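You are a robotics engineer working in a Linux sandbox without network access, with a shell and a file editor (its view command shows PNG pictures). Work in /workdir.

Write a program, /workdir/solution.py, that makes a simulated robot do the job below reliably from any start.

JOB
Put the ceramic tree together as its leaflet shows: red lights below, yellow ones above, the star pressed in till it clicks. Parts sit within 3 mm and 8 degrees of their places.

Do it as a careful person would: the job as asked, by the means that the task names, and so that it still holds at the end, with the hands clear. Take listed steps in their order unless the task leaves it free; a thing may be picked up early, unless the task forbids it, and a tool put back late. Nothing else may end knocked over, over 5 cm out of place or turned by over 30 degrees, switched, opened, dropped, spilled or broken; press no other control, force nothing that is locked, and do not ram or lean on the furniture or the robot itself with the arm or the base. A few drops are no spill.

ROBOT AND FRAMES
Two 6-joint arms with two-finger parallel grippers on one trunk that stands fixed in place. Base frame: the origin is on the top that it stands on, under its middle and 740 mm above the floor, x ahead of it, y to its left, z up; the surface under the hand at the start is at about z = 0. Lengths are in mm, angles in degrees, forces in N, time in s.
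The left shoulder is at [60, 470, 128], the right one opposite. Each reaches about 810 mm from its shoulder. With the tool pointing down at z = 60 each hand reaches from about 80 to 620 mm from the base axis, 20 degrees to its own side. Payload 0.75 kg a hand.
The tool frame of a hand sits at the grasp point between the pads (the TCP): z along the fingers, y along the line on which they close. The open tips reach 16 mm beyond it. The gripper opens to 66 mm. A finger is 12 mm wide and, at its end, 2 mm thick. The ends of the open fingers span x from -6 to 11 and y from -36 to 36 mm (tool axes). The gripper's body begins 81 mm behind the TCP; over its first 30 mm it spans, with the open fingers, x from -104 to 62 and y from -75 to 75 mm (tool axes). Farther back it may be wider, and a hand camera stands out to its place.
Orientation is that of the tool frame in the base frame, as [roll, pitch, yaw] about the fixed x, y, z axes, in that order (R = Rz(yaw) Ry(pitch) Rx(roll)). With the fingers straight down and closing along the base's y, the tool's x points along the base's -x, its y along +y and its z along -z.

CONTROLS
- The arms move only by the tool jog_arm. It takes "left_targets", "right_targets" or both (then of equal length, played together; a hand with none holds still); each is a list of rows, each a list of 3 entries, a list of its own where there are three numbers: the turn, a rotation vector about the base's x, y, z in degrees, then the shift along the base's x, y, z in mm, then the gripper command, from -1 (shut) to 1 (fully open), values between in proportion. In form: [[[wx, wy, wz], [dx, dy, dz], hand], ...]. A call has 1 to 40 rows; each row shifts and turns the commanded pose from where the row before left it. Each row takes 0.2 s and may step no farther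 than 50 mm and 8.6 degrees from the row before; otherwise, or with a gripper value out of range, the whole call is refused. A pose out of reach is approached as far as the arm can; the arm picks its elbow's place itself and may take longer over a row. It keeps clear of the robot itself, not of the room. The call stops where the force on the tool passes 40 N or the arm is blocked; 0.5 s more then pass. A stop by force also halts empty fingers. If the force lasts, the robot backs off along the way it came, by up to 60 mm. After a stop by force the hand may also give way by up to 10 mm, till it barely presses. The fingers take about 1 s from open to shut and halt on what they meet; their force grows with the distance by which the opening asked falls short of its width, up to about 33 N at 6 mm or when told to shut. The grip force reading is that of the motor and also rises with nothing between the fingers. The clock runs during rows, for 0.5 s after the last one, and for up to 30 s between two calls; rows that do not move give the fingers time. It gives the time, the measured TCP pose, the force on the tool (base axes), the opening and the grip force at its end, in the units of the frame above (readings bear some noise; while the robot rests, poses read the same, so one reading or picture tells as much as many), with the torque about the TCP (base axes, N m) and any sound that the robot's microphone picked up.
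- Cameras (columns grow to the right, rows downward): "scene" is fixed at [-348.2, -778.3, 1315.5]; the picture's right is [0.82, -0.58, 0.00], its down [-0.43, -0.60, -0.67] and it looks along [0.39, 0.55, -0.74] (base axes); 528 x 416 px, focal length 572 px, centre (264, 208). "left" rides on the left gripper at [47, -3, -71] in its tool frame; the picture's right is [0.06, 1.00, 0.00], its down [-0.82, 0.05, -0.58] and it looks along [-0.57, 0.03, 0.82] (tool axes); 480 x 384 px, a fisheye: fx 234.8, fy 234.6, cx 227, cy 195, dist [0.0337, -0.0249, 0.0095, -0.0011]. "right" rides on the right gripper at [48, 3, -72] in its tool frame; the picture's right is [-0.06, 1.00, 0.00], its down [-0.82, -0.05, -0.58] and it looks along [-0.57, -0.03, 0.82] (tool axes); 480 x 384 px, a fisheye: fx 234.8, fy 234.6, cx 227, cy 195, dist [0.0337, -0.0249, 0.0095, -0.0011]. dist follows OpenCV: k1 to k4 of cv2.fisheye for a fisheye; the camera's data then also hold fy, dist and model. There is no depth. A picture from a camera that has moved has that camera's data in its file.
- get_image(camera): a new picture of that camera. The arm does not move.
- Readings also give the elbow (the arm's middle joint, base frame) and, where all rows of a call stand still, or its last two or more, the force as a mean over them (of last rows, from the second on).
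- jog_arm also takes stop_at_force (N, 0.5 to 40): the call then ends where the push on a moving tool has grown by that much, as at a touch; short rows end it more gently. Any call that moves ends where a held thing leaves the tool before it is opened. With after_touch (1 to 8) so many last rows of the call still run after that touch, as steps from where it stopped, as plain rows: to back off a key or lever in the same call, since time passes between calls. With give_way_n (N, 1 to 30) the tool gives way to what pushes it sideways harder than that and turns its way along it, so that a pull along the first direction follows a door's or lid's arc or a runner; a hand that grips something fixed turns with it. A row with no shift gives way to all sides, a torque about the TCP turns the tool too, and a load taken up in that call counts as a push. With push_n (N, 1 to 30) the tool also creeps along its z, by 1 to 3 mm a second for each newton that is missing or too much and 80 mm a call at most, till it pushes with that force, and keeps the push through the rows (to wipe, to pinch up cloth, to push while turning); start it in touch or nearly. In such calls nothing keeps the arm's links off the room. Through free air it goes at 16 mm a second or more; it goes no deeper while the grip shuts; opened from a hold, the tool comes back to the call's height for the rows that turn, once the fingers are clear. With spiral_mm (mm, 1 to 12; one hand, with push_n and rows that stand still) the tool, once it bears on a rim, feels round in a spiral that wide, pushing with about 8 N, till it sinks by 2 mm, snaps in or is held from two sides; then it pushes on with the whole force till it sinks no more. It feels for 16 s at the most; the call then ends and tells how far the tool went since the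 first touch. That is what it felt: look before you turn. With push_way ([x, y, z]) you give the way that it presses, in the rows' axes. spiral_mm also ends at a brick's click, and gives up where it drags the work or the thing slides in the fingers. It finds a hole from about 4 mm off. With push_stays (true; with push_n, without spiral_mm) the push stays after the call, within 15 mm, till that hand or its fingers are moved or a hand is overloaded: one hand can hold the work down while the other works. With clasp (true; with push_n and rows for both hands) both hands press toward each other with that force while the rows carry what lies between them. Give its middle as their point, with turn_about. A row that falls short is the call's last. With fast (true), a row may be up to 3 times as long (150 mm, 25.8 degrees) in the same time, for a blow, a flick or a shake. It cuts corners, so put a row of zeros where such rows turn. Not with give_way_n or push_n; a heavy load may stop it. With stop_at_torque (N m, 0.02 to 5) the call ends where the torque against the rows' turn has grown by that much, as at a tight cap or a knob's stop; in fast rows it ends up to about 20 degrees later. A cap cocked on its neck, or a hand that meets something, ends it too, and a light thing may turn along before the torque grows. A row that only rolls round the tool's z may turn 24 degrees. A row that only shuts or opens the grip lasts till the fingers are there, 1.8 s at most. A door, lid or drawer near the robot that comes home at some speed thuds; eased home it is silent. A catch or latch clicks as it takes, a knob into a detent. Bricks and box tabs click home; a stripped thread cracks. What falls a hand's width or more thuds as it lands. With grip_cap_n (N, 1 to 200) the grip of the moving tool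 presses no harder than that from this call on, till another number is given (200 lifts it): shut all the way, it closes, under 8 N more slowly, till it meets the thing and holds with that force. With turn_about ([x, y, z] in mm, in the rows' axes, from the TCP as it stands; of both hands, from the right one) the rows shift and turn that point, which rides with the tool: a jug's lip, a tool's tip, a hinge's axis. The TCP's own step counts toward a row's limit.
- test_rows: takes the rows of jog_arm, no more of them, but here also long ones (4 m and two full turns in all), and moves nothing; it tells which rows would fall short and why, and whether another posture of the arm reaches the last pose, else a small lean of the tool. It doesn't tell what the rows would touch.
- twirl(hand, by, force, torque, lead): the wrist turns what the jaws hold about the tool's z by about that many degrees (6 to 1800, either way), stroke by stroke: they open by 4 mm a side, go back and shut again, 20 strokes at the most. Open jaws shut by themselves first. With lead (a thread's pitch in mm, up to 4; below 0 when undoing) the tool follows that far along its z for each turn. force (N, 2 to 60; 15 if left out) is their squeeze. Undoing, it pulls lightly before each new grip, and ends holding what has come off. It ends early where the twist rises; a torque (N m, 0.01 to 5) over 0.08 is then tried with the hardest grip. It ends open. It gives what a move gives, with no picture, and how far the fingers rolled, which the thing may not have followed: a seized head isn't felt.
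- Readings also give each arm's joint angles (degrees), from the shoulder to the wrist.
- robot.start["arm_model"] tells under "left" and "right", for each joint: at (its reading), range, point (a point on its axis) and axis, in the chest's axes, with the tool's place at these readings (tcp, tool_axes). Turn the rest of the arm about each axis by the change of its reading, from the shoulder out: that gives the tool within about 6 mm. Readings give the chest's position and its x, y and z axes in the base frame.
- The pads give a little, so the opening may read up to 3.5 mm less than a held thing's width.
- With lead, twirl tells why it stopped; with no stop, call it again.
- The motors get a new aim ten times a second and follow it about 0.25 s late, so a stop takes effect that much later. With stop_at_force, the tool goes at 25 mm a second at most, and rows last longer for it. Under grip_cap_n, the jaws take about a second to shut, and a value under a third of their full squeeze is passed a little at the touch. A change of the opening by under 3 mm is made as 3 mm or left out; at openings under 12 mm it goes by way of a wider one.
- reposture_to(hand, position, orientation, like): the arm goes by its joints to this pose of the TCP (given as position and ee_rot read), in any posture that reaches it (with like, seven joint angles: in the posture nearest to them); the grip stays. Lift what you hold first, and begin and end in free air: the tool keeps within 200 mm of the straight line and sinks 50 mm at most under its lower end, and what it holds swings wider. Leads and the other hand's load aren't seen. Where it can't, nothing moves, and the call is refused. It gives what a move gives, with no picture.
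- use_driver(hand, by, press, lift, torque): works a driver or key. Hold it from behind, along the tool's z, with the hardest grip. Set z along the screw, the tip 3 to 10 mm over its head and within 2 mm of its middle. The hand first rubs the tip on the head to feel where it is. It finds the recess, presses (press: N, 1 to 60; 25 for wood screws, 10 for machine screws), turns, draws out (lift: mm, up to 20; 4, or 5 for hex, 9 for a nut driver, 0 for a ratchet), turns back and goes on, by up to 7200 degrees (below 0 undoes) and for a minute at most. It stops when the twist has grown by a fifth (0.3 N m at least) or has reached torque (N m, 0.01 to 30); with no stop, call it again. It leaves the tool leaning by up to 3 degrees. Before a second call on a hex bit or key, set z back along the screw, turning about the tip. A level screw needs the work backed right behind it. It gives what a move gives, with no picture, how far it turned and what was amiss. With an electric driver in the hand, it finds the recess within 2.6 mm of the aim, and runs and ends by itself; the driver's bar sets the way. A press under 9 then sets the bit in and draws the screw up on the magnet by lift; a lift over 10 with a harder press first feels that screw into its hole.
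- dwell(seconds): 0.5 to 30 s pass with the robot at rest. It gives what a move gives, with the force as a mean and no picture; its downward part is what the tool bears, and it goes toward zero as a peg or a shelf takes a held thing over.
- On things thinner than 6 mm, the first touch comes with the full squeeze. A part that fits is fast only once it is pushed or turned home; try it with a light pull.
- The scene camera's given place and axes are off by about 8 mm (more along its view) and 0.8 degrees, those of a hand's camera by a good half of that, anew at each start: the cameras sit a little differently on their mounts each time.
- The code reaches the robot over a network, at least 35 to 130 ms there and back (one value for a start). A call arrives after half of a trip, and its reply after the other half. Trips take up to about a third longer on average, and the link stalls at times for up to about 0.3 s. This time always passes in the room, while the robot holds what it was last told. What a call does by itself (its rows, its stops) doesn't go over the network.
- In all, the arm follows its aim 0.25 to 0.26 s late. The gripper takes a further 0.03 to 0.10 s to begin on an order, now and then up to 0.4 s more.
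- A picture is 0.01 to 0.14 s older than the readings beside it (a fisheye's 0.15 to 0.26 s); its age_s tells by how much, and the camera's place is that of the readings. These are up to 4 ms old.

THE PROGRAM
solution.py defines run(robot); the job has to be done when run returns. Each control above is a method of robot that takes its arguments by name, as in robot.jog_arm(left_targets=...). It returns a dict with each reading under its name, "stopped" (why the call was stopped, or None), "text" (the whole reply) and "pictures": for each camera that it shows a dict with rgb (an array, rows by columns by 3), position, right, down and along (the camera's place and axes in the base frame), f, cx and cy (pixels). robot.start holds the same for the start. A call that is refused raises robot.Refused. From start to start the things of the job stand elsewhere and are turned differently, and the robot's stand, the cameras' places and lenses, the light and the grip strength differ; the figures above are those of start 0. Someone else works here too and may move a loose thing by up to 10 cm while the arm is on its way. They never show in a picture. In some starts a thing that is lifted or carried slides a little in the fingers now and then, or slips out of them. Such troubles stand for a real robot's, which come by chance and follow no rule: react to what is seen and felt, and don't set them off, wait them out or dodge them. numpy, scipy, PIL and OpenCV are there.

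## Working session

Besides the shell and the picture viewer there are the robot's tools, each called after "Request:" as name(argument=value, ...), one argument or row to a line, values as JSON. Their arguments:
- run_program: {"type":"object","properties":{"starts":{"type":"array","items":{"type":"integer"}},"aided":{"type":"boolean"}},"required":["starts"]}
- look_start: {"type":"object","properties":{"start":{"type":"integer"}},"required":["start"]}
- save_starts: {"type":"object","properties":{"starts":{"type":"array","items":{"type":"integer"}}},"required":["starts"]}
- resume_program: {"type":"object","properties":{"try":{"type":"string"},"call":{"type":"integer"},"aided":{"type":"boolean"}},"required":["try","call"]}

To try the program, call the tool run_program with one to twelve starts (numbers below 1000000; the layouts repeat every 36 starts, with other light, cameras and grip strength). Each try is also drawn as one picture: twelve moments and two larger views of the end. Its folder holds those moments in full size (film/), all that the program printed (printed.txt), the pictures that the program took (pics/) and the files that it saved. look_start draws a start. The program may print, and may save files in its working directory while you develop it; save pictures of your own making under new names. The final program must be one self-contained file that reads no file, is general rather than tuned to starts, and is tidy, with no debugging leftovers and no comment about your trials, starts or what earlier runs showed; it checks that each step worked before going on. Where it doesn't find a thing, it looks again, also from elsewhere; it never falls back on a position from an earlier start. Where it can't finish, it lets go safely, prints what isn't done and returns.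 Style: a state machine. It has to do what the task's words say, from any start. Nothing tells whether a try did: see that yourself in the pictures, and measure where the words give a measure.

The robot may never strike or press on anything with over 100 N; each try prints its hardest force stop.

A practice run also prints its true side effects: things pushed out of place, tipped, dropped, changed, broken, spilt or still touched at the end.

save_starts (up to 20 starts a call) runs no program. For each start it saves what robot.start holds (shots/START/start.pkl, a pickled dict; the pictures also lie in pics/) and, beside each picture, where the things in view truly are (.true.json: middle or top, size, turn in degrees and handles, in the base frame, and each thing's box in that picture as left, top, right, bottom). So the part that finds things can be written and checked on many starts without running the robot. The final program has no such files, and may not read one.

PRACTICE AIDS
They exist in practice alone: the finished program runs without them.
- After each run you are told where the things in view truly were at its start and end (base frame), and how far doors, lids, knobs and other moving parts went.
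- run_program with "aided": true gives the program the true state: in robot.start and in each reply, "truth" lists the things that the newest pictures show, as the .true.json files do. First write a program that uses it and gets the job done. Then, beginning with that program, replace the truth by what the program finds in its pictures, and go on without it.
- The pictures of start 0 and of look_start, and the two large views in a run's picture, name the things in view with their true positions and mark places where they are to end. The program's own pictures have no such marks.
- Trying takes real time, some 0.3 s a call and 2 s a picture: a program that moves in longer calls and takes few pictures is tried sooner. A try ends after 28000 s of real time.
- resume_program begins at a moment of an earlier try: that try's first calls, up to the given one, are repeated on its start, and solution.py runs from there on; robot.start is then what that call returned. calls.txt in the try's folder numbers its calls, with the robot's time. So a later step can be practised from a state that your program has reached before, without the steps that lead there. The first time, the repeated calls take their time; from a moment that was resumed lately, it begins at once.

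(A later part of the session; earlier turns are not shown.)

Request:
run_program(
  starts=[300,301,302,303,304,305,306,307,308,309,310,311],
)

```text
start 300: the program ran to its end; ended at 984 s after 552 calls; force stops 0; side effects: none; picture: runs/043_start300/film.png
truly, at the start (base frame, mm): tree base middle [320.0, 245.0, 26.0], turned -89.0 degrees; large tree tier middle [236.0, 443.0, 33.0], turned 5.0 degrees; red peg light middle [171.0, 187.0, 19.0], turned -95.0 degrees; red peg light middle [470.0, 248.0, 19.0], turned 174.0 degrees; red peg light middle [260.0, 142.0, 19.0], turned 143.0 degrees; red peg light middle [463.0, -65.0, 19.0], turned 152.0 degrees; medium tree tier middle [466.0, 71.0, 31.0], turned -104.0 degrees; yellow peg light middle [464.0, 203.0, 19.0], turned 24.0 degrees; yellow peg light middle [146.0, 99.0, 19.0], turned -1.0 degrees; yellow peg light middle [338.0, -170.0, 19.0], turned -178.0 degrees; yellow peg light middle [385.0, -132.0, 19.0], turned -162.0 degrees; small tree tier middle [457.0, 319.0, 30.0], turned 77.0 degrees; star middle [152.0, 2.0, 6.0], turned 127.0 degrees; clock back middle [365.0, -530.0, 28.0], turned -90.0 degrees; short teal ray middle [426.0, -280.0, 14.0], turned 90.0 degrees; short teal ray middle [332.0, -280.0, 14.0], turned 88.0 degrees
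truly, at the end (base frame, mm): large tree tier middle [320.0, 245.0, 69.0], turned -89.0 degrees; red peg light middle [322.0, 166.0, 72.0], turned 0.0 degrees; red peg light middle [242.0, 243.0, 72.0], turned 83.0 degrees; red peg light middle [318.0, 324.0, 72.0], turned 118.0 degrees; medium tree tier middle [320.0, 245.0, 117.0], turned -178.0 degrees; yellow peg light middle [281.0, 281.0, 122.0], turned -107.0 degrees; yellow peg light middle [355.0, 283.0, 122.0], turned -120.0 degrees; yellow peg light middle [358.0, 209.0, 122.0], turned 130.0 degrees; yellow peg light middle [284.0, 206.0, 122.0], turned -36.0 degrees; small tree tier middle [319.0, 245.0, 162.0], turned 2.0 degrees; star middle [319.0, 245.0, 211.0], turned 92.0 degrees; clock back middle [365.0, -530.0, 28.0], turned -90.0 degrees; short teal ray middle [332.0, -280.0, 14.0], turned 88.0 degrees; long brown ray middle [285.0, -266.0, 14.0], turned 88.0 degrees; long brown ray middle [379.0, -266.0, 14.0], turned 90.0 degrees; short teal ray middle [426.0, -280.0, 14.0], turned 90.0 degrees
large tier: it has swung in the fingers
The tree is put together.

start 301: the program ran to its end; ended at 1095 s after 587 calls; force stops 0; side effects: none; picture: runs/043_start301/film.png
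truly, at the start (base frame, mm): tree base middle [301.0, 250.0, 26.0], turned -96.0 degrees; large tree tier middle [351.0, 490.0, 33.0], turned 69.0 degrees; red peg light middle [181.0, -25.0, 19.0], turned -29.0 degrees; red peg light middle [171.0, 222.0, 19.0], turned -156.0 degrees; red peg light middle [393.0, -93.0, 19.0], turned -32.0 degrees; red peg light middle [407.0, 157.0, 19.0], turned 19.0 degrees; medium tree tier middle [464.0, 4.0, 31.0], turned 6.0 degrees; yellow peg light middle [491.0, 303.0, 19.0], turned 37.0 degrees; yellow peg light middle [358.0, -17.0, 19.0], turned -137.0 degrees; yellow peg light middle [452.0, -108.0, 19.0], turned 141.0 degrees; yellow peg light middle [329.0, -201.0, 19.0], turned 9.0 degrees; small tree tier middle [440.0, 238.0, 30.0], turned -176.0 degrees; star middle [127.0, 76.0, 6.0], turned 85.0 degrees; peg block middle [290.0, -25.0, 8.0], turned -90.0 degrees; long brown ray middle [286.0, -266.0, 14.0], turned 88.0 degrees; short teal ray middle [332.0, -280.0, 14.0], turned 88.0 degrees
truly, at the end (base frame, mm): tree base middle [301.0, 250.0, 26.0], turned -96.0 degrees; large tree tier middle [301.0, 251.0, 69.0], turned 83.0 degrees; red peg light middle [222.0, 260.0, 72.0], turned 119.0 degrees; red peg light middle [310.0, 329.0, 72.0], turned 72.0 degrees; red peg light middle [292.0, 172.0, 72.0], turned 76.0 degrees; red peg light middle [379.0, 242.0, 72.0], turned -107.0 degrees; medium tree tier middle [300.0, 251.0, 117.0], turned -7.0 degrees; yellow peg light middle [342.0, 284.0, 122.0], turned -24.0 degrees; yellow peg light middle [259.0, 218.0, 122.0], turned -115.0 degrees; yellow peg light middle [267.0, 293.0, 122.0], turned 141.0 degrees; yellow peg light middle [333.0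, 210.0, 122.0], turned -91.0 degrees; small tree tier middle [300.0, 252.0, 162.0], turned -97.0 degrees; star middle [300.0, 252.0, 211.0], turned -6.0 degrees; clock back middle [365.0, -530.0, 28.0], turned -90.0 degrees; short teal ray middle [332.0, -280.0, 14.0], turned 88.0 degrees; long brown ray middle [286.0, -266.0, 14.0], turned 88.0 degrees
large tier: the large tier is not where it was
The tree is put together.

start 302: the program ran to its end; ended at 946 s after 552 calls; force stops 0; side effects: none; picture: runs/043_start302/film.png
truly, at the start (base frame, mm): tree base middle [210.0, 74.0, 26.0], turned -105.0 degrees; large tree tier middle [197.0, 263.0, 33.0], turned -91.0 degrees; red peg light middle [340.0, -135.0, 19.0], turned -27.0 degrees; red peg light middle [109.0, -107.0, 19.0], turned 60.0 degrees; red peg light middle [322.0, 45.0, 19.0], turned 5.0 degrees; red peg light middle [342.0, 10.0, 19.0], turned 159.0 degrees; medium tree tier middle [444.0, -101.0, 31.0], turned -164.0 degrees; yellow peg light middle [344.0, 118.0, 19.0], turned -78.0 degrees; yellow peg light middle [504.0, 85.0, 19.0], turned -145.0 degrees; yellow peg light middle [175.0, -75.0, 19.0], turned -158.0 degrees; yellow peg light middle [431.0, 153.0, 19.0], turned -163.0 degrees; small tree tier middle [353.0, 199.0, 30.0], turned -88.0 degrees; star middle [298.0, -271.0, 6.0], turned 150.0 degrees; peg block middle [290.0, -125.0, 8.0], turned -90.0 degrees; long brown ray middle [285.0, -366.0, 14.0], turned 88.0 degrees; short teal ray middle [332.0, -380.0, 14.0], turned 88.0 degrees
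truly, at the end (base frame, mm): tree base middle [210.0, 74.0, 26.0], turned -105.0 degrees; large tree tier middle [211.0, 73.0, 69.0], turned -105.0 degrees; red peg light middle [287.0, 53.0, 72.0], turned -18.0 degrees; red peg light middle [230.0, 150.0, 72.0], turned 84.0 degrees; red peg light middle [135.0, 93.0, 72.0], turned 119.0 degrees; medium tree tier middle [211.0, 74.0, 117.0], turned -105.0 degrees; yellow peg light middle [257.0, 100.0, 122.0], turned -32.0 degrees; yellow peg light middle [185.0, 120.0, 122.0], turned 142.0 degrees; yellow peg light middle [165.0, 48.0, 122.0], turned 52.0 degrees; small tree tier middle [212.0, 74.0, 162.0], turned 165.0 degrees; star middle [212.0, 74.0, 211.0], turned 74.0 degrees; short teal ray middle [332.0, -380.0, 14.0], turned 88.0 degrees; long brown ray middle [285.0, -366.0, 14.0], turned 88.0 degrees; clock back middle [365.0, -630.0, 28.0], turned -90.0 degrees; long brown ray middle [379.0, -366.0, 14.0], turned 90.0 degrees; short teal ray middle [426.0, -380.0, 14.0], turned 90.0 degrees
The tree is put together.

start 303: the program ran to its end; ended at 974 s after 520 calls; force stops 0; side effects: none; picture: runs/043_start303/film.png
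truly, at the start (base frame, mm): tree base middle [189.0, 296.0, 26.0], turned 54.0 degrees; large tree tier middle [267.0, 540.0, 33.0], turned 155.0 degrees; red peg light middle [356.0, 309.0, 19.0], turned 112.0 degrees; red peg light middle [108.0, 72.0, 19.0], turned 178.0 degrees; red peg light middle [373.0, 270.0, 19.0], turned 14.0 degrees; red peg light middle [66.0, 63.0, 19.0], turned -26.0 degrees; medium tree tier middle [488.0, 68.0, 31.0], turned -76.0 degrees; yellow peg light middle [280.0, 171.0, 19.0], turned -9.0 degrees; yellow peg light middle [447.0, 237.0, 19.0], turned 89.0 degrees; yellow peg light middle [217.0, -32.0, 19.0], turned -174.0 degrees; yellow peg light middle [306.0, 211.0, 19.0], turned -47.0 degrees; small tree tier middle [466.0, 429.0, 30.0], turned -77.0 degrees; star middle [372.0, 88.0, 6.0], turned 164.0 degrees; peg block middle [290.0, 25.0, 8.0], turned -90.0 degrees; long brown ray middle [286.0, -216.0, 14.0], turned 88.0 degrees; short teal ray middle [332.0, -230.0, 14.0], turned 88.0 degrees
truly, at the end (base frame, mm): large tree tier middle [190.0, 295.0, 69.0], turned 54.0 degrees; red peg light middle [237.0, 359.0, 72.0], turned 61.0 degrees; red peg light middle [253.0, 248.0, 72.0], turned 141.0 degrees; red peg light middle [143.0, 232.0, 72.0], turned -123.0 degrees; medium tree tier middle [190.0, 296.0, 117.0], turned -127.0 degrees; yellow peg light middle [182.0, 348.0, 122.0], turned 73.0 degrees; yellow peg light middle [138.0, 288.0, 122.0], turned 94.0 degrees; yellow peg light middle [197.0, 244.0, 122.0], turned 94.0 degrees; yellow peg light middle [242.0, 303.0, 122.0], turned -58.0 degrees; small tree tier middle [189.0, 296.0, 162.0], turned -37.0 degrees; star middle [189.0, 296.0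, 211.0], turned -37.0 degrees; clock back middle [365.0, -480.0, 28.0], turned -90.0 degrees; clock dial middle [445.0, -715.0, 7.0], turned -115.0 degrees; short teal ray middle [332.0, -230.0, 14.0], turned 88.0 degrees; long brown ray middle [286.0, -216.0, 14.0], turned 88.0 degrees; long brown ray middle [379.0, -216.0, 14.0], turned 90.0 degrees
yellow light: no hand can bring it to its place
The tree is put together.

start 304: the program ran to its end; ended at 948 s after 520 calls; force stops 0; side effects: none; picture: runs/043_start304/film.png
truly, at the start (base frame, mm): tree base middle [231.0, 168.0, 26.0], turned -87.0 degrees; large tree tier middle [256.0, 488.0, 33.0], turned -50.0 degrees; red peg light middle [363.0, -27.0, 19.0], turned -154.0 degrees; red peg light middle [378.0, 270.0, 19.0], turned -56.0 degrees; red peg light middle [303.0, 295.0, 19.0], turned 23.0 degrees; red peg light middle [284.0, -155.0, 19.0], turned -112.0 degrees; medium tree tier middle [469.0, 129.0, 31.0], turned -43.0 degrees; yellow peg light middle [193.0, 54.0, 19.0], turned 64.0 degrees; yellow peg light middle [328.0, 109.0, 19.0], turned -38.0 degrees; yellow peg light middle [298.0, 326.0, 19.0], turned -95.0 degrees; yellow peg light middle [444.0, 0.0, 19.0], turned 64.0 degrees; small tree tier middle [505.0, 461.0, 30.0], turned -109.0 degrees; star middle [368.0, -107.0, 6.0], turned -69.0 degrees; clock back middle [365.0, -530.0, 28.0], turned -90.0 degrees; short teal ray middle [426.0, -280.0, 14.0], turned 90.0 degrees; short teal ray middle [332.0, -280.0, 14.0], turned 88.0 degrees
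truly, at the end (base frame, mm): large tree tier middle [232.0, 167.0, 69.0], turned 3.0 degrees; red peg light middle [153.0, 163.0, 72.0], turned -137.0 degrees; red peg light middle [236.0, 88.0, 72.0], turned -107.0 degrees; medium tree tier middle [231.0, 167.0, 117.0], turned -87.0 degrees; yellow peg light middle [196.0, 128.0, 122.0], turned 39.0 degrees; yellow peg light middle [271.0, 132.0, 122.0], turned -42.0 degrees; yellow peg light middle [192.0, 203.0, 122.0], turned -176.0 degrees; small tree tier middle [231.0, 168.0, 162.0], turned -177.0 degrees; star middle [231.0, 168.0, 211.0], turned 3.0 degrees; clock back middle [365.0, -530.0, 28.0], turned -90.0 degrees; short teal ray middle [332.0, -280.0, 14.0], turned 88.0 degrees; long brown ray middle [285.0, -266.0, 14.0], turned 88.0 degrees; long brown ray middle [379.0, -266.0, 14.0], turned 90.0 degrees; short teal ray middle [426.0, -280.0, 14.0], turned 90.0 degrees; ray rest middle [400.0, -275.0, 5.0], turned -90.0 degrees; long brown ray middle [473.0, -266.0, 14.0], turned 92.0 degrees
The tree is put together.

start 305: the program ran to its end; ended at 893 s after 509 calls; force stops 0; side effects: none; picture: runs/043_start305/film.png
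truly, at the start (base frame, mm): tree base middle [222.0, 298.0, 26.0], turned -101.0 degrees; large tree tier middle [293.0, 536.0, 33.0], turned 0.0 degrees; red peg light middle [113.0, 245.0, 19.0], turned -138.0 degrees; red peg light middle [362.0, 159.0, 19.0], turned -177.0 degrees; red peg light middle [203.0, -122.0, 19.0], turned 51.0 degrees; red peg light middle [181.0, -22.0, 19.0], turned 25.0 degrees; medium tree tier middle [460.0, 87.0, 31.0], turned 166.0 degrees; yellow peg light middle [514.0, 252.0, 19.0], turned 100.0 degrees; yellow peg light middle [352.0, 5.0, 19.0], turned 142.0 degrees; yellow peg light middle [355.0, 111.0, 19.0], turned 102.0 degrees; yellow peg light middle [458.0, -62.0, 19.0], turned -47.0 degrees; small tree tier middle [488.0, 420.0, 30.0], turned -157.0 degrees; star middle [350.0, 218.0, 6.0], turned 151.0 degrees; clock back middle [365.0, -480.0, 28.0], turned -90.0 degrees; clock leaflet middle [674.0, -510.0, 133.0], turned -90.0 degrees; short teal ray middle [426.0, -230.0, 14.0], turned 90.0 degrees
truly, at the end (base frame, mm): large tree tier middle [222.0, 297.0, 69.0], turned 169.0 degrees; red peg light middle [299.0, 282.0, 72.0], turned -179.0 degrees; red peg light middle [237.0, 375.0, 72.0], turned 67.0 degrees; red peg light middle [206.0, 220.0, 72.0], turned 80.0 degrees; medium tree tier middle [221.0, 297.0, 117.0], turned -101.0 degrees; yellow peg light middle [191.0, 341.0, 122.0], turned 80.0 degrees; yellow peg light middle [251.0, 254.0, 122.0], turned -167.0 degrees; yellow peg light middle [265.0, 327.0, 122.0], turned -135.0 degrees; small tree tier middle [221.0, 297.0, 162.0], turned 169.0 degrees; star middle [221.0, 297.0, 211.0], turned -10.0 degrees; clock back middle [365.0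, -480.0, 28.0], turned -90.0 degrees; short teal ray middle [332.0, -230.0, 14.0], turned 88.0 degrees; clock dial middle [445.0, -715.0, 7.0], turned -115.0 degrees; long brown ray middle [285.0, -216.0, 14.0], turned 88.0 degrees; long brown ray middle [379.0, -216.0, 14.0], turned 90.0 degrees; short teal ray middle [426.0, -230.0, 14.0], turned 90.0 degrees
The tree is put together.

start 306: the program ran to its end; ended at 901 s after 509 calls; force stops 0; side effects: none; picture: runs/043_start306/film.png
truly, at the start (base frame, mm): tree base middle [245.0, 282.0, 26.0], turned 126.0 degrees; large tree tier middle [244.0, 608.0, 33.0], turned -82.0 degrees; red peg light middle [186.0, 60.0, 19.0], turned -132.0 degrees; red peg light middle [423.0, 332.0, 19.0], turned -68.0 degrees; red peg light middle [93.0, 15.0, 19.0], turned 173.0 degrees; red peg light middle [499.0, 4.0, 19.0], turned 53.0 degrees; medium tree tier middle [453.0, 132.0, 31.0], turned 13.0 degrees; yellow peg light middle [379.0, 407.0, 19.0], turned -151.0 degrees; yellow peg light middle [221.0, -82.0, 19.0], turned 131.0 degrees; yellow peg light middle [390.0, -20.0, 19.0], turned 102.0 degrees; yellow peg light middle [374.0, 273.0, 19.0], turned -178.0 degrees; small tree tier middle [475.0, 417.0, 30.0], turned -76.0 degrees; star middle [170.0, 134.0, 6.0], turned -95.0 degrees; clock back middle [365.0, -430.0, 28.0], turned -90.0 degrees; clock dial middle [445.0, -665.0, 7.0], turned -115.0 degrees; clock leaflet middle [674.0, -460.0, 133.0], turned -90.0 degrees
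truly, at the end (base frame, mm): large tree tier middle [246.0, 282.0, 69.0], turned 126.0 degrees; red peg light middle [292.0, 218.0, 72.0], turned 98.0 degrees; red peg light middle [181.0, 236.0, 72.0], turned -98.0 degrees; red peg light middle [199.0, 347.0, 72.0], turned -80.0 degrees; red peg light middle [310.0, 329.0, 72.0], turned -84.0 degrees; medium tree tier middle [245.0, 282.0, 117.0], turned 35.0 degrees; yellow peg light middle [298.0, 273.0, 122.0], turned 82.0 degrees; yellow peg light middle [254.0, 334.0, 122.0], turned 154.0 degrees; yellow peg light middle [236.0, 229.0, 122.0], turned -129.0 degrees; yellow peg light middle [193.0, 291.0, 122.0], turned -20.0 degrees; small tree tier middle [245.0, 281.0, 162.0], turned -55.0 degrees; star middle [245.0, 281.0, 211.0], turned 127.0 degrees; clock back middle [365.0, -430.0, 28.0], turned -90.0 degrees; clock dial middle [445.0, -665.0, 7.0], turned -115.0 degrees; short teal ray middle [332.0, -180.0, 14.0], turned 88.0 degrees; clock leaflet middle [674.0, -460.0, 133.0], turned -90.0 degrees
The tree is put together.

start 307: the program ran to its end; ended at 1212 s after 636 calls; force stops 0; side effects: none; picture: runs/043_start307/film.png
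truly, at the start (base frame, mm): tree base middle [439.0, 194.0, 26.0], turned 4.0 degrees; large tree tier middle [358.0, 445.0, 33.0], turned 122.0 degrees; red peg light middle [494.0, -234.0, 19.0], turned -62.0 degrees; red peg light middle [176.0, -141.0, 19.0], turned -120.0 degrees; red peg light middle [333.0, -276.0, 19.0], turned -24.0 degrees; medium tree tier middle [428.0, -23.0, 31.0], turned -90.0 degrees; yellow peg light middle [154.0, 0.0, 19.0], turned -108.0 degrees; yellow peg light middle [184.0, -182.0, 19.0], turned -131.0 degrees; yellow peg light middle [451.0, -169.0, 19.0], turned 150.0 degrees; yellow peg light middle [550.0, -30.0, 19.0], turned -75.0 degrees; small tree tier middle [232.0, 226.0, 30.0], turned -93.0 degrees; star middle [283.0, 42.0, 6.0], turned 150.0 degrees; peg block middle [285.0, -111.0, 8.0], turned -89.0 degrees; long brown ray middle [379.0, -366.0, 14.0], turned 90.0 degrees; long brown ray middle [286.0, -366.0, 14.0], turned 88.0 degrees; short teal ray middle [332.0, -380.0, 14.0], turned 88.0 degrees
truly, at the end (base frame, mm): tree base middle [439.0, 194.0, 26.0], turned 4.0 degrees; large tree tier middle [438.0, 194.0, 69.0], turned -175.0 degrees; red peg light middle [517.0, 201.0, 72.0], turned -24.0 degrees; red peg light middle [360.0, 187.0, 72.0], turned -93.0 degrees; red peg light middle [431.0, 273.0, 72.0], turned -99.0 degrees; red peg light middle [445.0, 115.0, 72.0], turned 55.0 degrees; medium tree tier middle [438.0, 194.0, 117.0], turned -85.0 degrees; yellow peg light middle [398.0, 227.0, 122.0], turned -98.0 degrees; yellow peg light middle [478.0, 160.0, 122.0], turned 29.0 degrees; yellow peg light middle [404.0, 153.0, 122.0], turned 21.0 degrees; small tree tier middle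 [437.0, 193.0, 162.0], turned -175.0 degrees; star middle [437.0, 193.0, 211.0], turned 96.0 degrees; short teal ray middle [332.0, -380.0, 14.0], turned 88.0 degrees; long brown ray middle [286.0, -366.0, 14.0], turned 88.0 degrees; clock back middle [366.0, -630.0, 28.0], turned -90.0 degrees; long brown ray middle [379.0, -366.0, 14.0], turned 90.0 degrees
The tree is put together.

start 308: the program ran to its end; ended at 967 s after 541 calls; force stops 0; side effects: none; picture: runs/043_start308/film.png
truly, at the start (base frame, mm): tree base middle [296.0, 383.0, 26.0], turned 105.0 degrees; large tree tier middle [183.0, 657.0, 33.0], turned 33.0 degrees; red peg light middle [411.0, 324.0, 19.0], turned 115.0 degrees; red peg light middle [111.0, 252.0, 19.0], turned 35.0 degrees; red peg light middle [186.0, 394.0, 19.0], turned 44.0 degrees; red peg light middle [275.0, -43.0, 19.0], turned -106.0 degrees; medium tree tier middle [404.0, 159.0, 31.0], turned -20.0 degrees; yellow peg light middle [57.0, 274.0, 19.0], turned 50.0 degrees; yellow peg light middle [468.0, 440.0, 19.0], turned -50.0 degrees; yellow peg light middle [202.0, 255.0, 19.0], turned 52.0 degrees; yellow peg light middle [384.0, 38.0, 19.0], turned 15.0 degrees; small tree tier middle [433.0, 528.0, 30.0], turned -72.0 degrees; star middle [319.0, -17.0, 6.0], turned 126.0 degrees; clock back middle [315.0, -380.0, 28.0], turned -90.0 degrees; clock dial middle [395.0, -615.0, 7.0], turned -115.0 degrees; clock leaflet middle [624.0, -410.0, 133.0], turned -90.0 degrees
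truly, at the end (base frame, mm): large tree tier middle [325.0, 436.0, 69.0], turned -74.0 degrees; red peg light middle [304.0, 512.0, 72.0], turned 101.0 degrees; red peg light middle [347.0, 360.0, 72.0], turned 149.0 degrees; red peg light middle [401.0, 457.0, 72.0], turned -99.0 degrees; medium tree tier middle [325.0, 436.0, 117.0], turned 15.0 degrees; yellow peg light middle [351.0, 482.0, 122.0], turned 124.0 degrees; yellow peg light middle [371.0, 409.0, 122.0], turned -124.0 degrees; yellow peg light middle [279.0, 462.0, 122.0], turned 115.0 degrees; small tree tier middle [325.0, 436.0, 162.0], turned 15.0 degrees; star middle [325.0, 436.0, 211.0], turned 15.0 degrees; clock back middle [315.0, -380.0, 28.0], turned -90.0 degrees; clock dial middle [395.0, -615.0, 7.0], turned -115.0 degrees; clock leaflet middle [624.0, -410.0, 133.0], turned -90.0 degrees; tree leaflet middle [624.0, 330.0, 133.0], turned -90.0 degrees
The tree is put together.

start 309: the program ran to its end; ended at 918 s after 530 calls; force stops 0; side effects: none; picture: runs/043_start309/film.png
truly, at the start (base frame, mm): tree base middle [176.0, 136.0, 26.0], turned -47.0 degrees; large tree tier middle [289.0, 369.0, 33.0], turned -103.0 degrees; red peg light middle [371.0, 193.0, 19.0], turned -44.0 degrees; red peg light middle [314.0, 149.0, 19.0], turned 172.0 degrees; red peg light middle [426.0, 158.0, 19.0], turned -170.0 degrees; red peg light middle [432.0, -171.0, 19.0], turned 169.0 degrees; medium tree tier middle [429.0, 7.0, 31.0], turned 3.0 degrees; yellow peg light middle [326.0, 100.0, 19.0], turned -154.0 degrees; yellow peg light middle [363.0, -126.0, 19.0], turned 98.0 degrees; yellow peg light middle [202.0, -228.0, 19.0], turned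 49.0 degrees; yellow peg light middle [475.0, 133.0, 19.0], turned -60.0 degrees; small tree tier middle [496.0, 251.0, 30.0], turned 126.0 degrees; star middle [214.0, -84.0, 6.0], turned -85.0 degrees; peg block middle [290.0, -75.0, 8.0], turned -90.0 degrees; long brown ray middle [286.0, -316.0, 14.0], turned 88.0 degrees; long brown ray middle [379.0, -316.0, 14.0], turned 90.0 degrees
truly, at the end (base frame, mm): large tree tier middle [176.0, 137.0, 69.0], turned 133.0 degrees; red peg light middle [230.0, 79.0, 72.0], turned 96.0 degrees; red peg light middle [234.0, 191.0, 72.0], turned 1.0 degrees; red peg light middle [118.0, 84.0, 72.0], turned -152.0 degrees; medium tree tier middle [175.0, 137.0, 117.0], turned -137.0 degrees; yellow peg light middle [228.0, 136.0, 122.0], turned -140.0 degrees; yellow peg light middle [174.0, 85.0, 122.0], turned 4.0 degrees; yellow peg light middle [122.0, 138.0, 122.0], turned 105.0 degrees; yellow peg light middle [177.0, 190.0, 122.0], turned -143.0 degrees; small tree tier middle [175.0, 138.0, 162.0], turned 43.0 degrees; star middle [175.0, 138.0, 211.0], turned -47.0 degrees; clock back middle [366.0, -580.0, 28.0], turned -90.0 degrees; short teal ray middle [332.0, -330.0, 14.0], turned 88.0 degrees; long brown ray middle [286.0, -316.0, 14.0], turned 88.0 degrees; long brown ray middle [379.0, -316.0, 14.0], turned 90.0 degrees; short teal ray middle [426.0, -330.0, 14.0], turned 90.0 degrees
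The tree is put together.

start 310: the program ran to its end; ended at 1076 s after 592 calls; force stops 0; side effects: none; picture: runs/043_start310/film.png
truly, at the start (base frame, mm): tree base middle [262.0, 144.0, 26.0], turned 84.0 degrees; large tree tier middle [269.0, 416.0, 33.0], turned 118.0 degrees; red peg light middle [142.0, 169.0, 19.0], turned -136.0 degrees; red peg light middle [219.0, 257.0, 19.0], turned 100.0 degrees; red peg light middle [272.0, 41.0, 19.0], turned 145.0 degrees; red peg light middle [172.0, 25.0, 19.0], turned -81.0 degrees; medium tree tier middle [369.0, -161.0, 31.0], turned -25.0 degrees; yellow peg light middle [11.0, -170.0, 19.0], turned -55.0 degrees; yellow peg light middle [218.0, -123.0, 25.0], turned 85.0 degrees; yellow peg light middle [141.0, 94.0, 19.0], turned -144.0 degrees; yellow peg light middle [236.0, -267.0, 19.0], turned 101.0 degrees; small tree tier middle [393.0, 146.0, 30.0], turned -78.0 degrees; star middle [336.0, -36.0, 6.0], turned 91.0 degrees; peg block middle [199.0, -131.0, 8.0], turned -90.0 degrees; tree leaflet middle [574.0, 80.0, 133.0], turned -90.0 degrees; long brown ray middle [279.0, -366.0, 14.0], turned 90.0 degrees
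truly, at the end (base frame, mm): tree base middle [262.0, 144.0, 26.0], turned 84.0 degrees; large tree tier middle [262.0, 144.0, 69.0], turned -6.0 degrees; red peg light middle [270.0, 222.0, 72.0], turned 144.0 degrees; red peg light middle [183.0, 152.0, 72.0], turned 167.0 degrees; red peg light middle [253.0, 65.0, 72.0], turned 139.0 degrees; red peg light middle [341.0, 135.0, 72.0], turned 165.0 degrees; medium tree tier middle [261.0, 144.0, 117.0], turned 84.0 degrees; yellow peg light middle [295.0, 103.0, 122.0], turned -81.0 degrees; yellow peg light middle [228.0, 185.0, 122.0], turned 133.0 degrees; yellow peg light middle [302.0, 177.0, 122.0], turned 56.0 degrees; yellow peg light middle [220.0, 110.0, 122.0], turned -133.0 degrees; small tree tier middle [262.0, 143.0, 162.0], turned 174.0 degrees; star middle [262.0, 143.0, 211.0], turned 174.0 degrees; short teal ray middle [326.0, -380.0, 14.0], turned 90.0 degrees; long brown ray middle [279.0, -366.0, 14.0], turned 90.0 degrees; short teal ray middle [232.0, -380.0, 14.0], turned 88.0 degrees
The tree is put together.

start 311: the program ran to its end; ended at 982 s after 571 calls; force stops 0; side effects: none; picture: runs/043_start311/film.png
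truly, at the start (base frame, mm): tree base middle [351.0, 133.0, 26.0], turned -78.0 degrees; large tree tier middle [272.0, 329.0, 33.0], turned 176.0 degrees; red peg light middle [482.0, 116.0, 19.0], turned -131.0 degrees; red peg light middle [129.0, -225.0, 19.0], turned 84.0 degrees; red peg light middle [213.0, 186.0, 19.0], turned -27.0 degrees; red peg light middle [361.0, -2.0, 19.0], turned -97.0 degrees; medium tree tier middle [471.0, -90.0, 31.0], turned 34.0 degrees; yellow peg light middle [498.0, -250.0, 19.0], turned -47.0 degrees; yellow peg light middle [489.0, 154.0, 19.0], turned 79.0 degrees; yellow peg light middle [93.0, -39.0, 19.0], turned -120.0 degrees; yellow peg light middle [146.0, 91.0, 19.0], turned -19.0 degrees; small tree tier middle [489.0, 282.0, 30.0], turned -126.0 degrees; star middle [223.0, 115.0, 6.0], turned 132.0 degrees; peg block middle [290.0, -125.0, 8.0], turned -90.0 degrees; long brown ray middle [379.0, -366.0, 14.0], turned 90.0 degrees; long brown ray middle [286.0, -366.0, 14.0], turned 88.0 degrees
truly, at the end (base frame, mm): tree base middle [351.0, 133.0, 26.0], turned -78.0 degrees; large tree tier middle [350.0, 134.0, 69.0], turned 101.0 degrees; red peg light middle [428.0, 149.0, 72.0], turned 163.0 degrees; red peg light middle [366.0, 56.0, 72.0], turned 157.0 degrees; red peg light middle [335.0, 211.0, 72.0], turned -103.0 degrees; red peg light middle [273.0, 118.0, 72.0], turned -147.0 degrees; medium tree tier middle [350.0, 134.0, 117.0], turned 12.0 degrees; yellow peg light middle [321.0, 90.0, 122.0], turned 11.0 degrees; yellow peg light middle [394.0, 105.0, 122.0], turned 59.0 degrees; yellow peg light middle [306.0, 163.0, 122.0], turned 45.0 degrees; yellow peg light middle [379.0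, 178.0, 122.0], turned -96.0 degrees; small tree tier middle [349.0, 134.0, 162.0], turned -78.0 degrees; star middle [349.0, 134.0, 211.0], turned 102.0 degrees; short teal ray middle [332.0, -380.0, 14.0], turned 88.0 degrees; long brown ray middle [286.0, -366.0, 14.0], turned 88.0 degrees; long brown ray middle [379.0, -366.0, 14.0], turned 90.0 degrees
The tree is put together.
```

```bash
cd /workdir && ls runs/043_start304 runs/043_start304/film && ls runs/043_start304/pics | tail -8 && cat > endv.py <<'E'
import sys,glob,cv2,numpy as np
tiles=[]
for d in sorted(glob.glob(f'runs/{sys.argv[1]}_start*')):
    P=sorted(glob.glob(d+'/pics/*.png'),key=lambda p:int(p.split('/')[-1].split('_')[0]))
    im=cv2.imread(P[-int(sys.argv[2]) if len(sys.argv)>2 else -1]); cv2.putText(im,d[-3:],(5,25),0,0.9,(0,0,255),2); tiles.append(im)
while len(tiles)%4: tiles.append(0*tiles[0])
cv2.imwrite('tmp/a.png',np.vstack([np.hstack(tiles[i:i+4]) for i in range(0,len(tiles),4)]))
E
python3 endv.py 043
```

```text
runs/043_start304:
calls.txt
film
film.png
pics
printed.txt
solution.py

runs/043_start304/film:
00_0s.png
01_37s.png
02_72s.png
03_138s.png
04_174s.png
05_224s.png
06_285s.png
07_360s.png
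08_449s.png
09_630s.png
10_788s.png
11_948s.png
559_left.json
559_left.png
561_left.json
561_left.png
563_left.json
563_left.png
565_left.json
565_left.png
```

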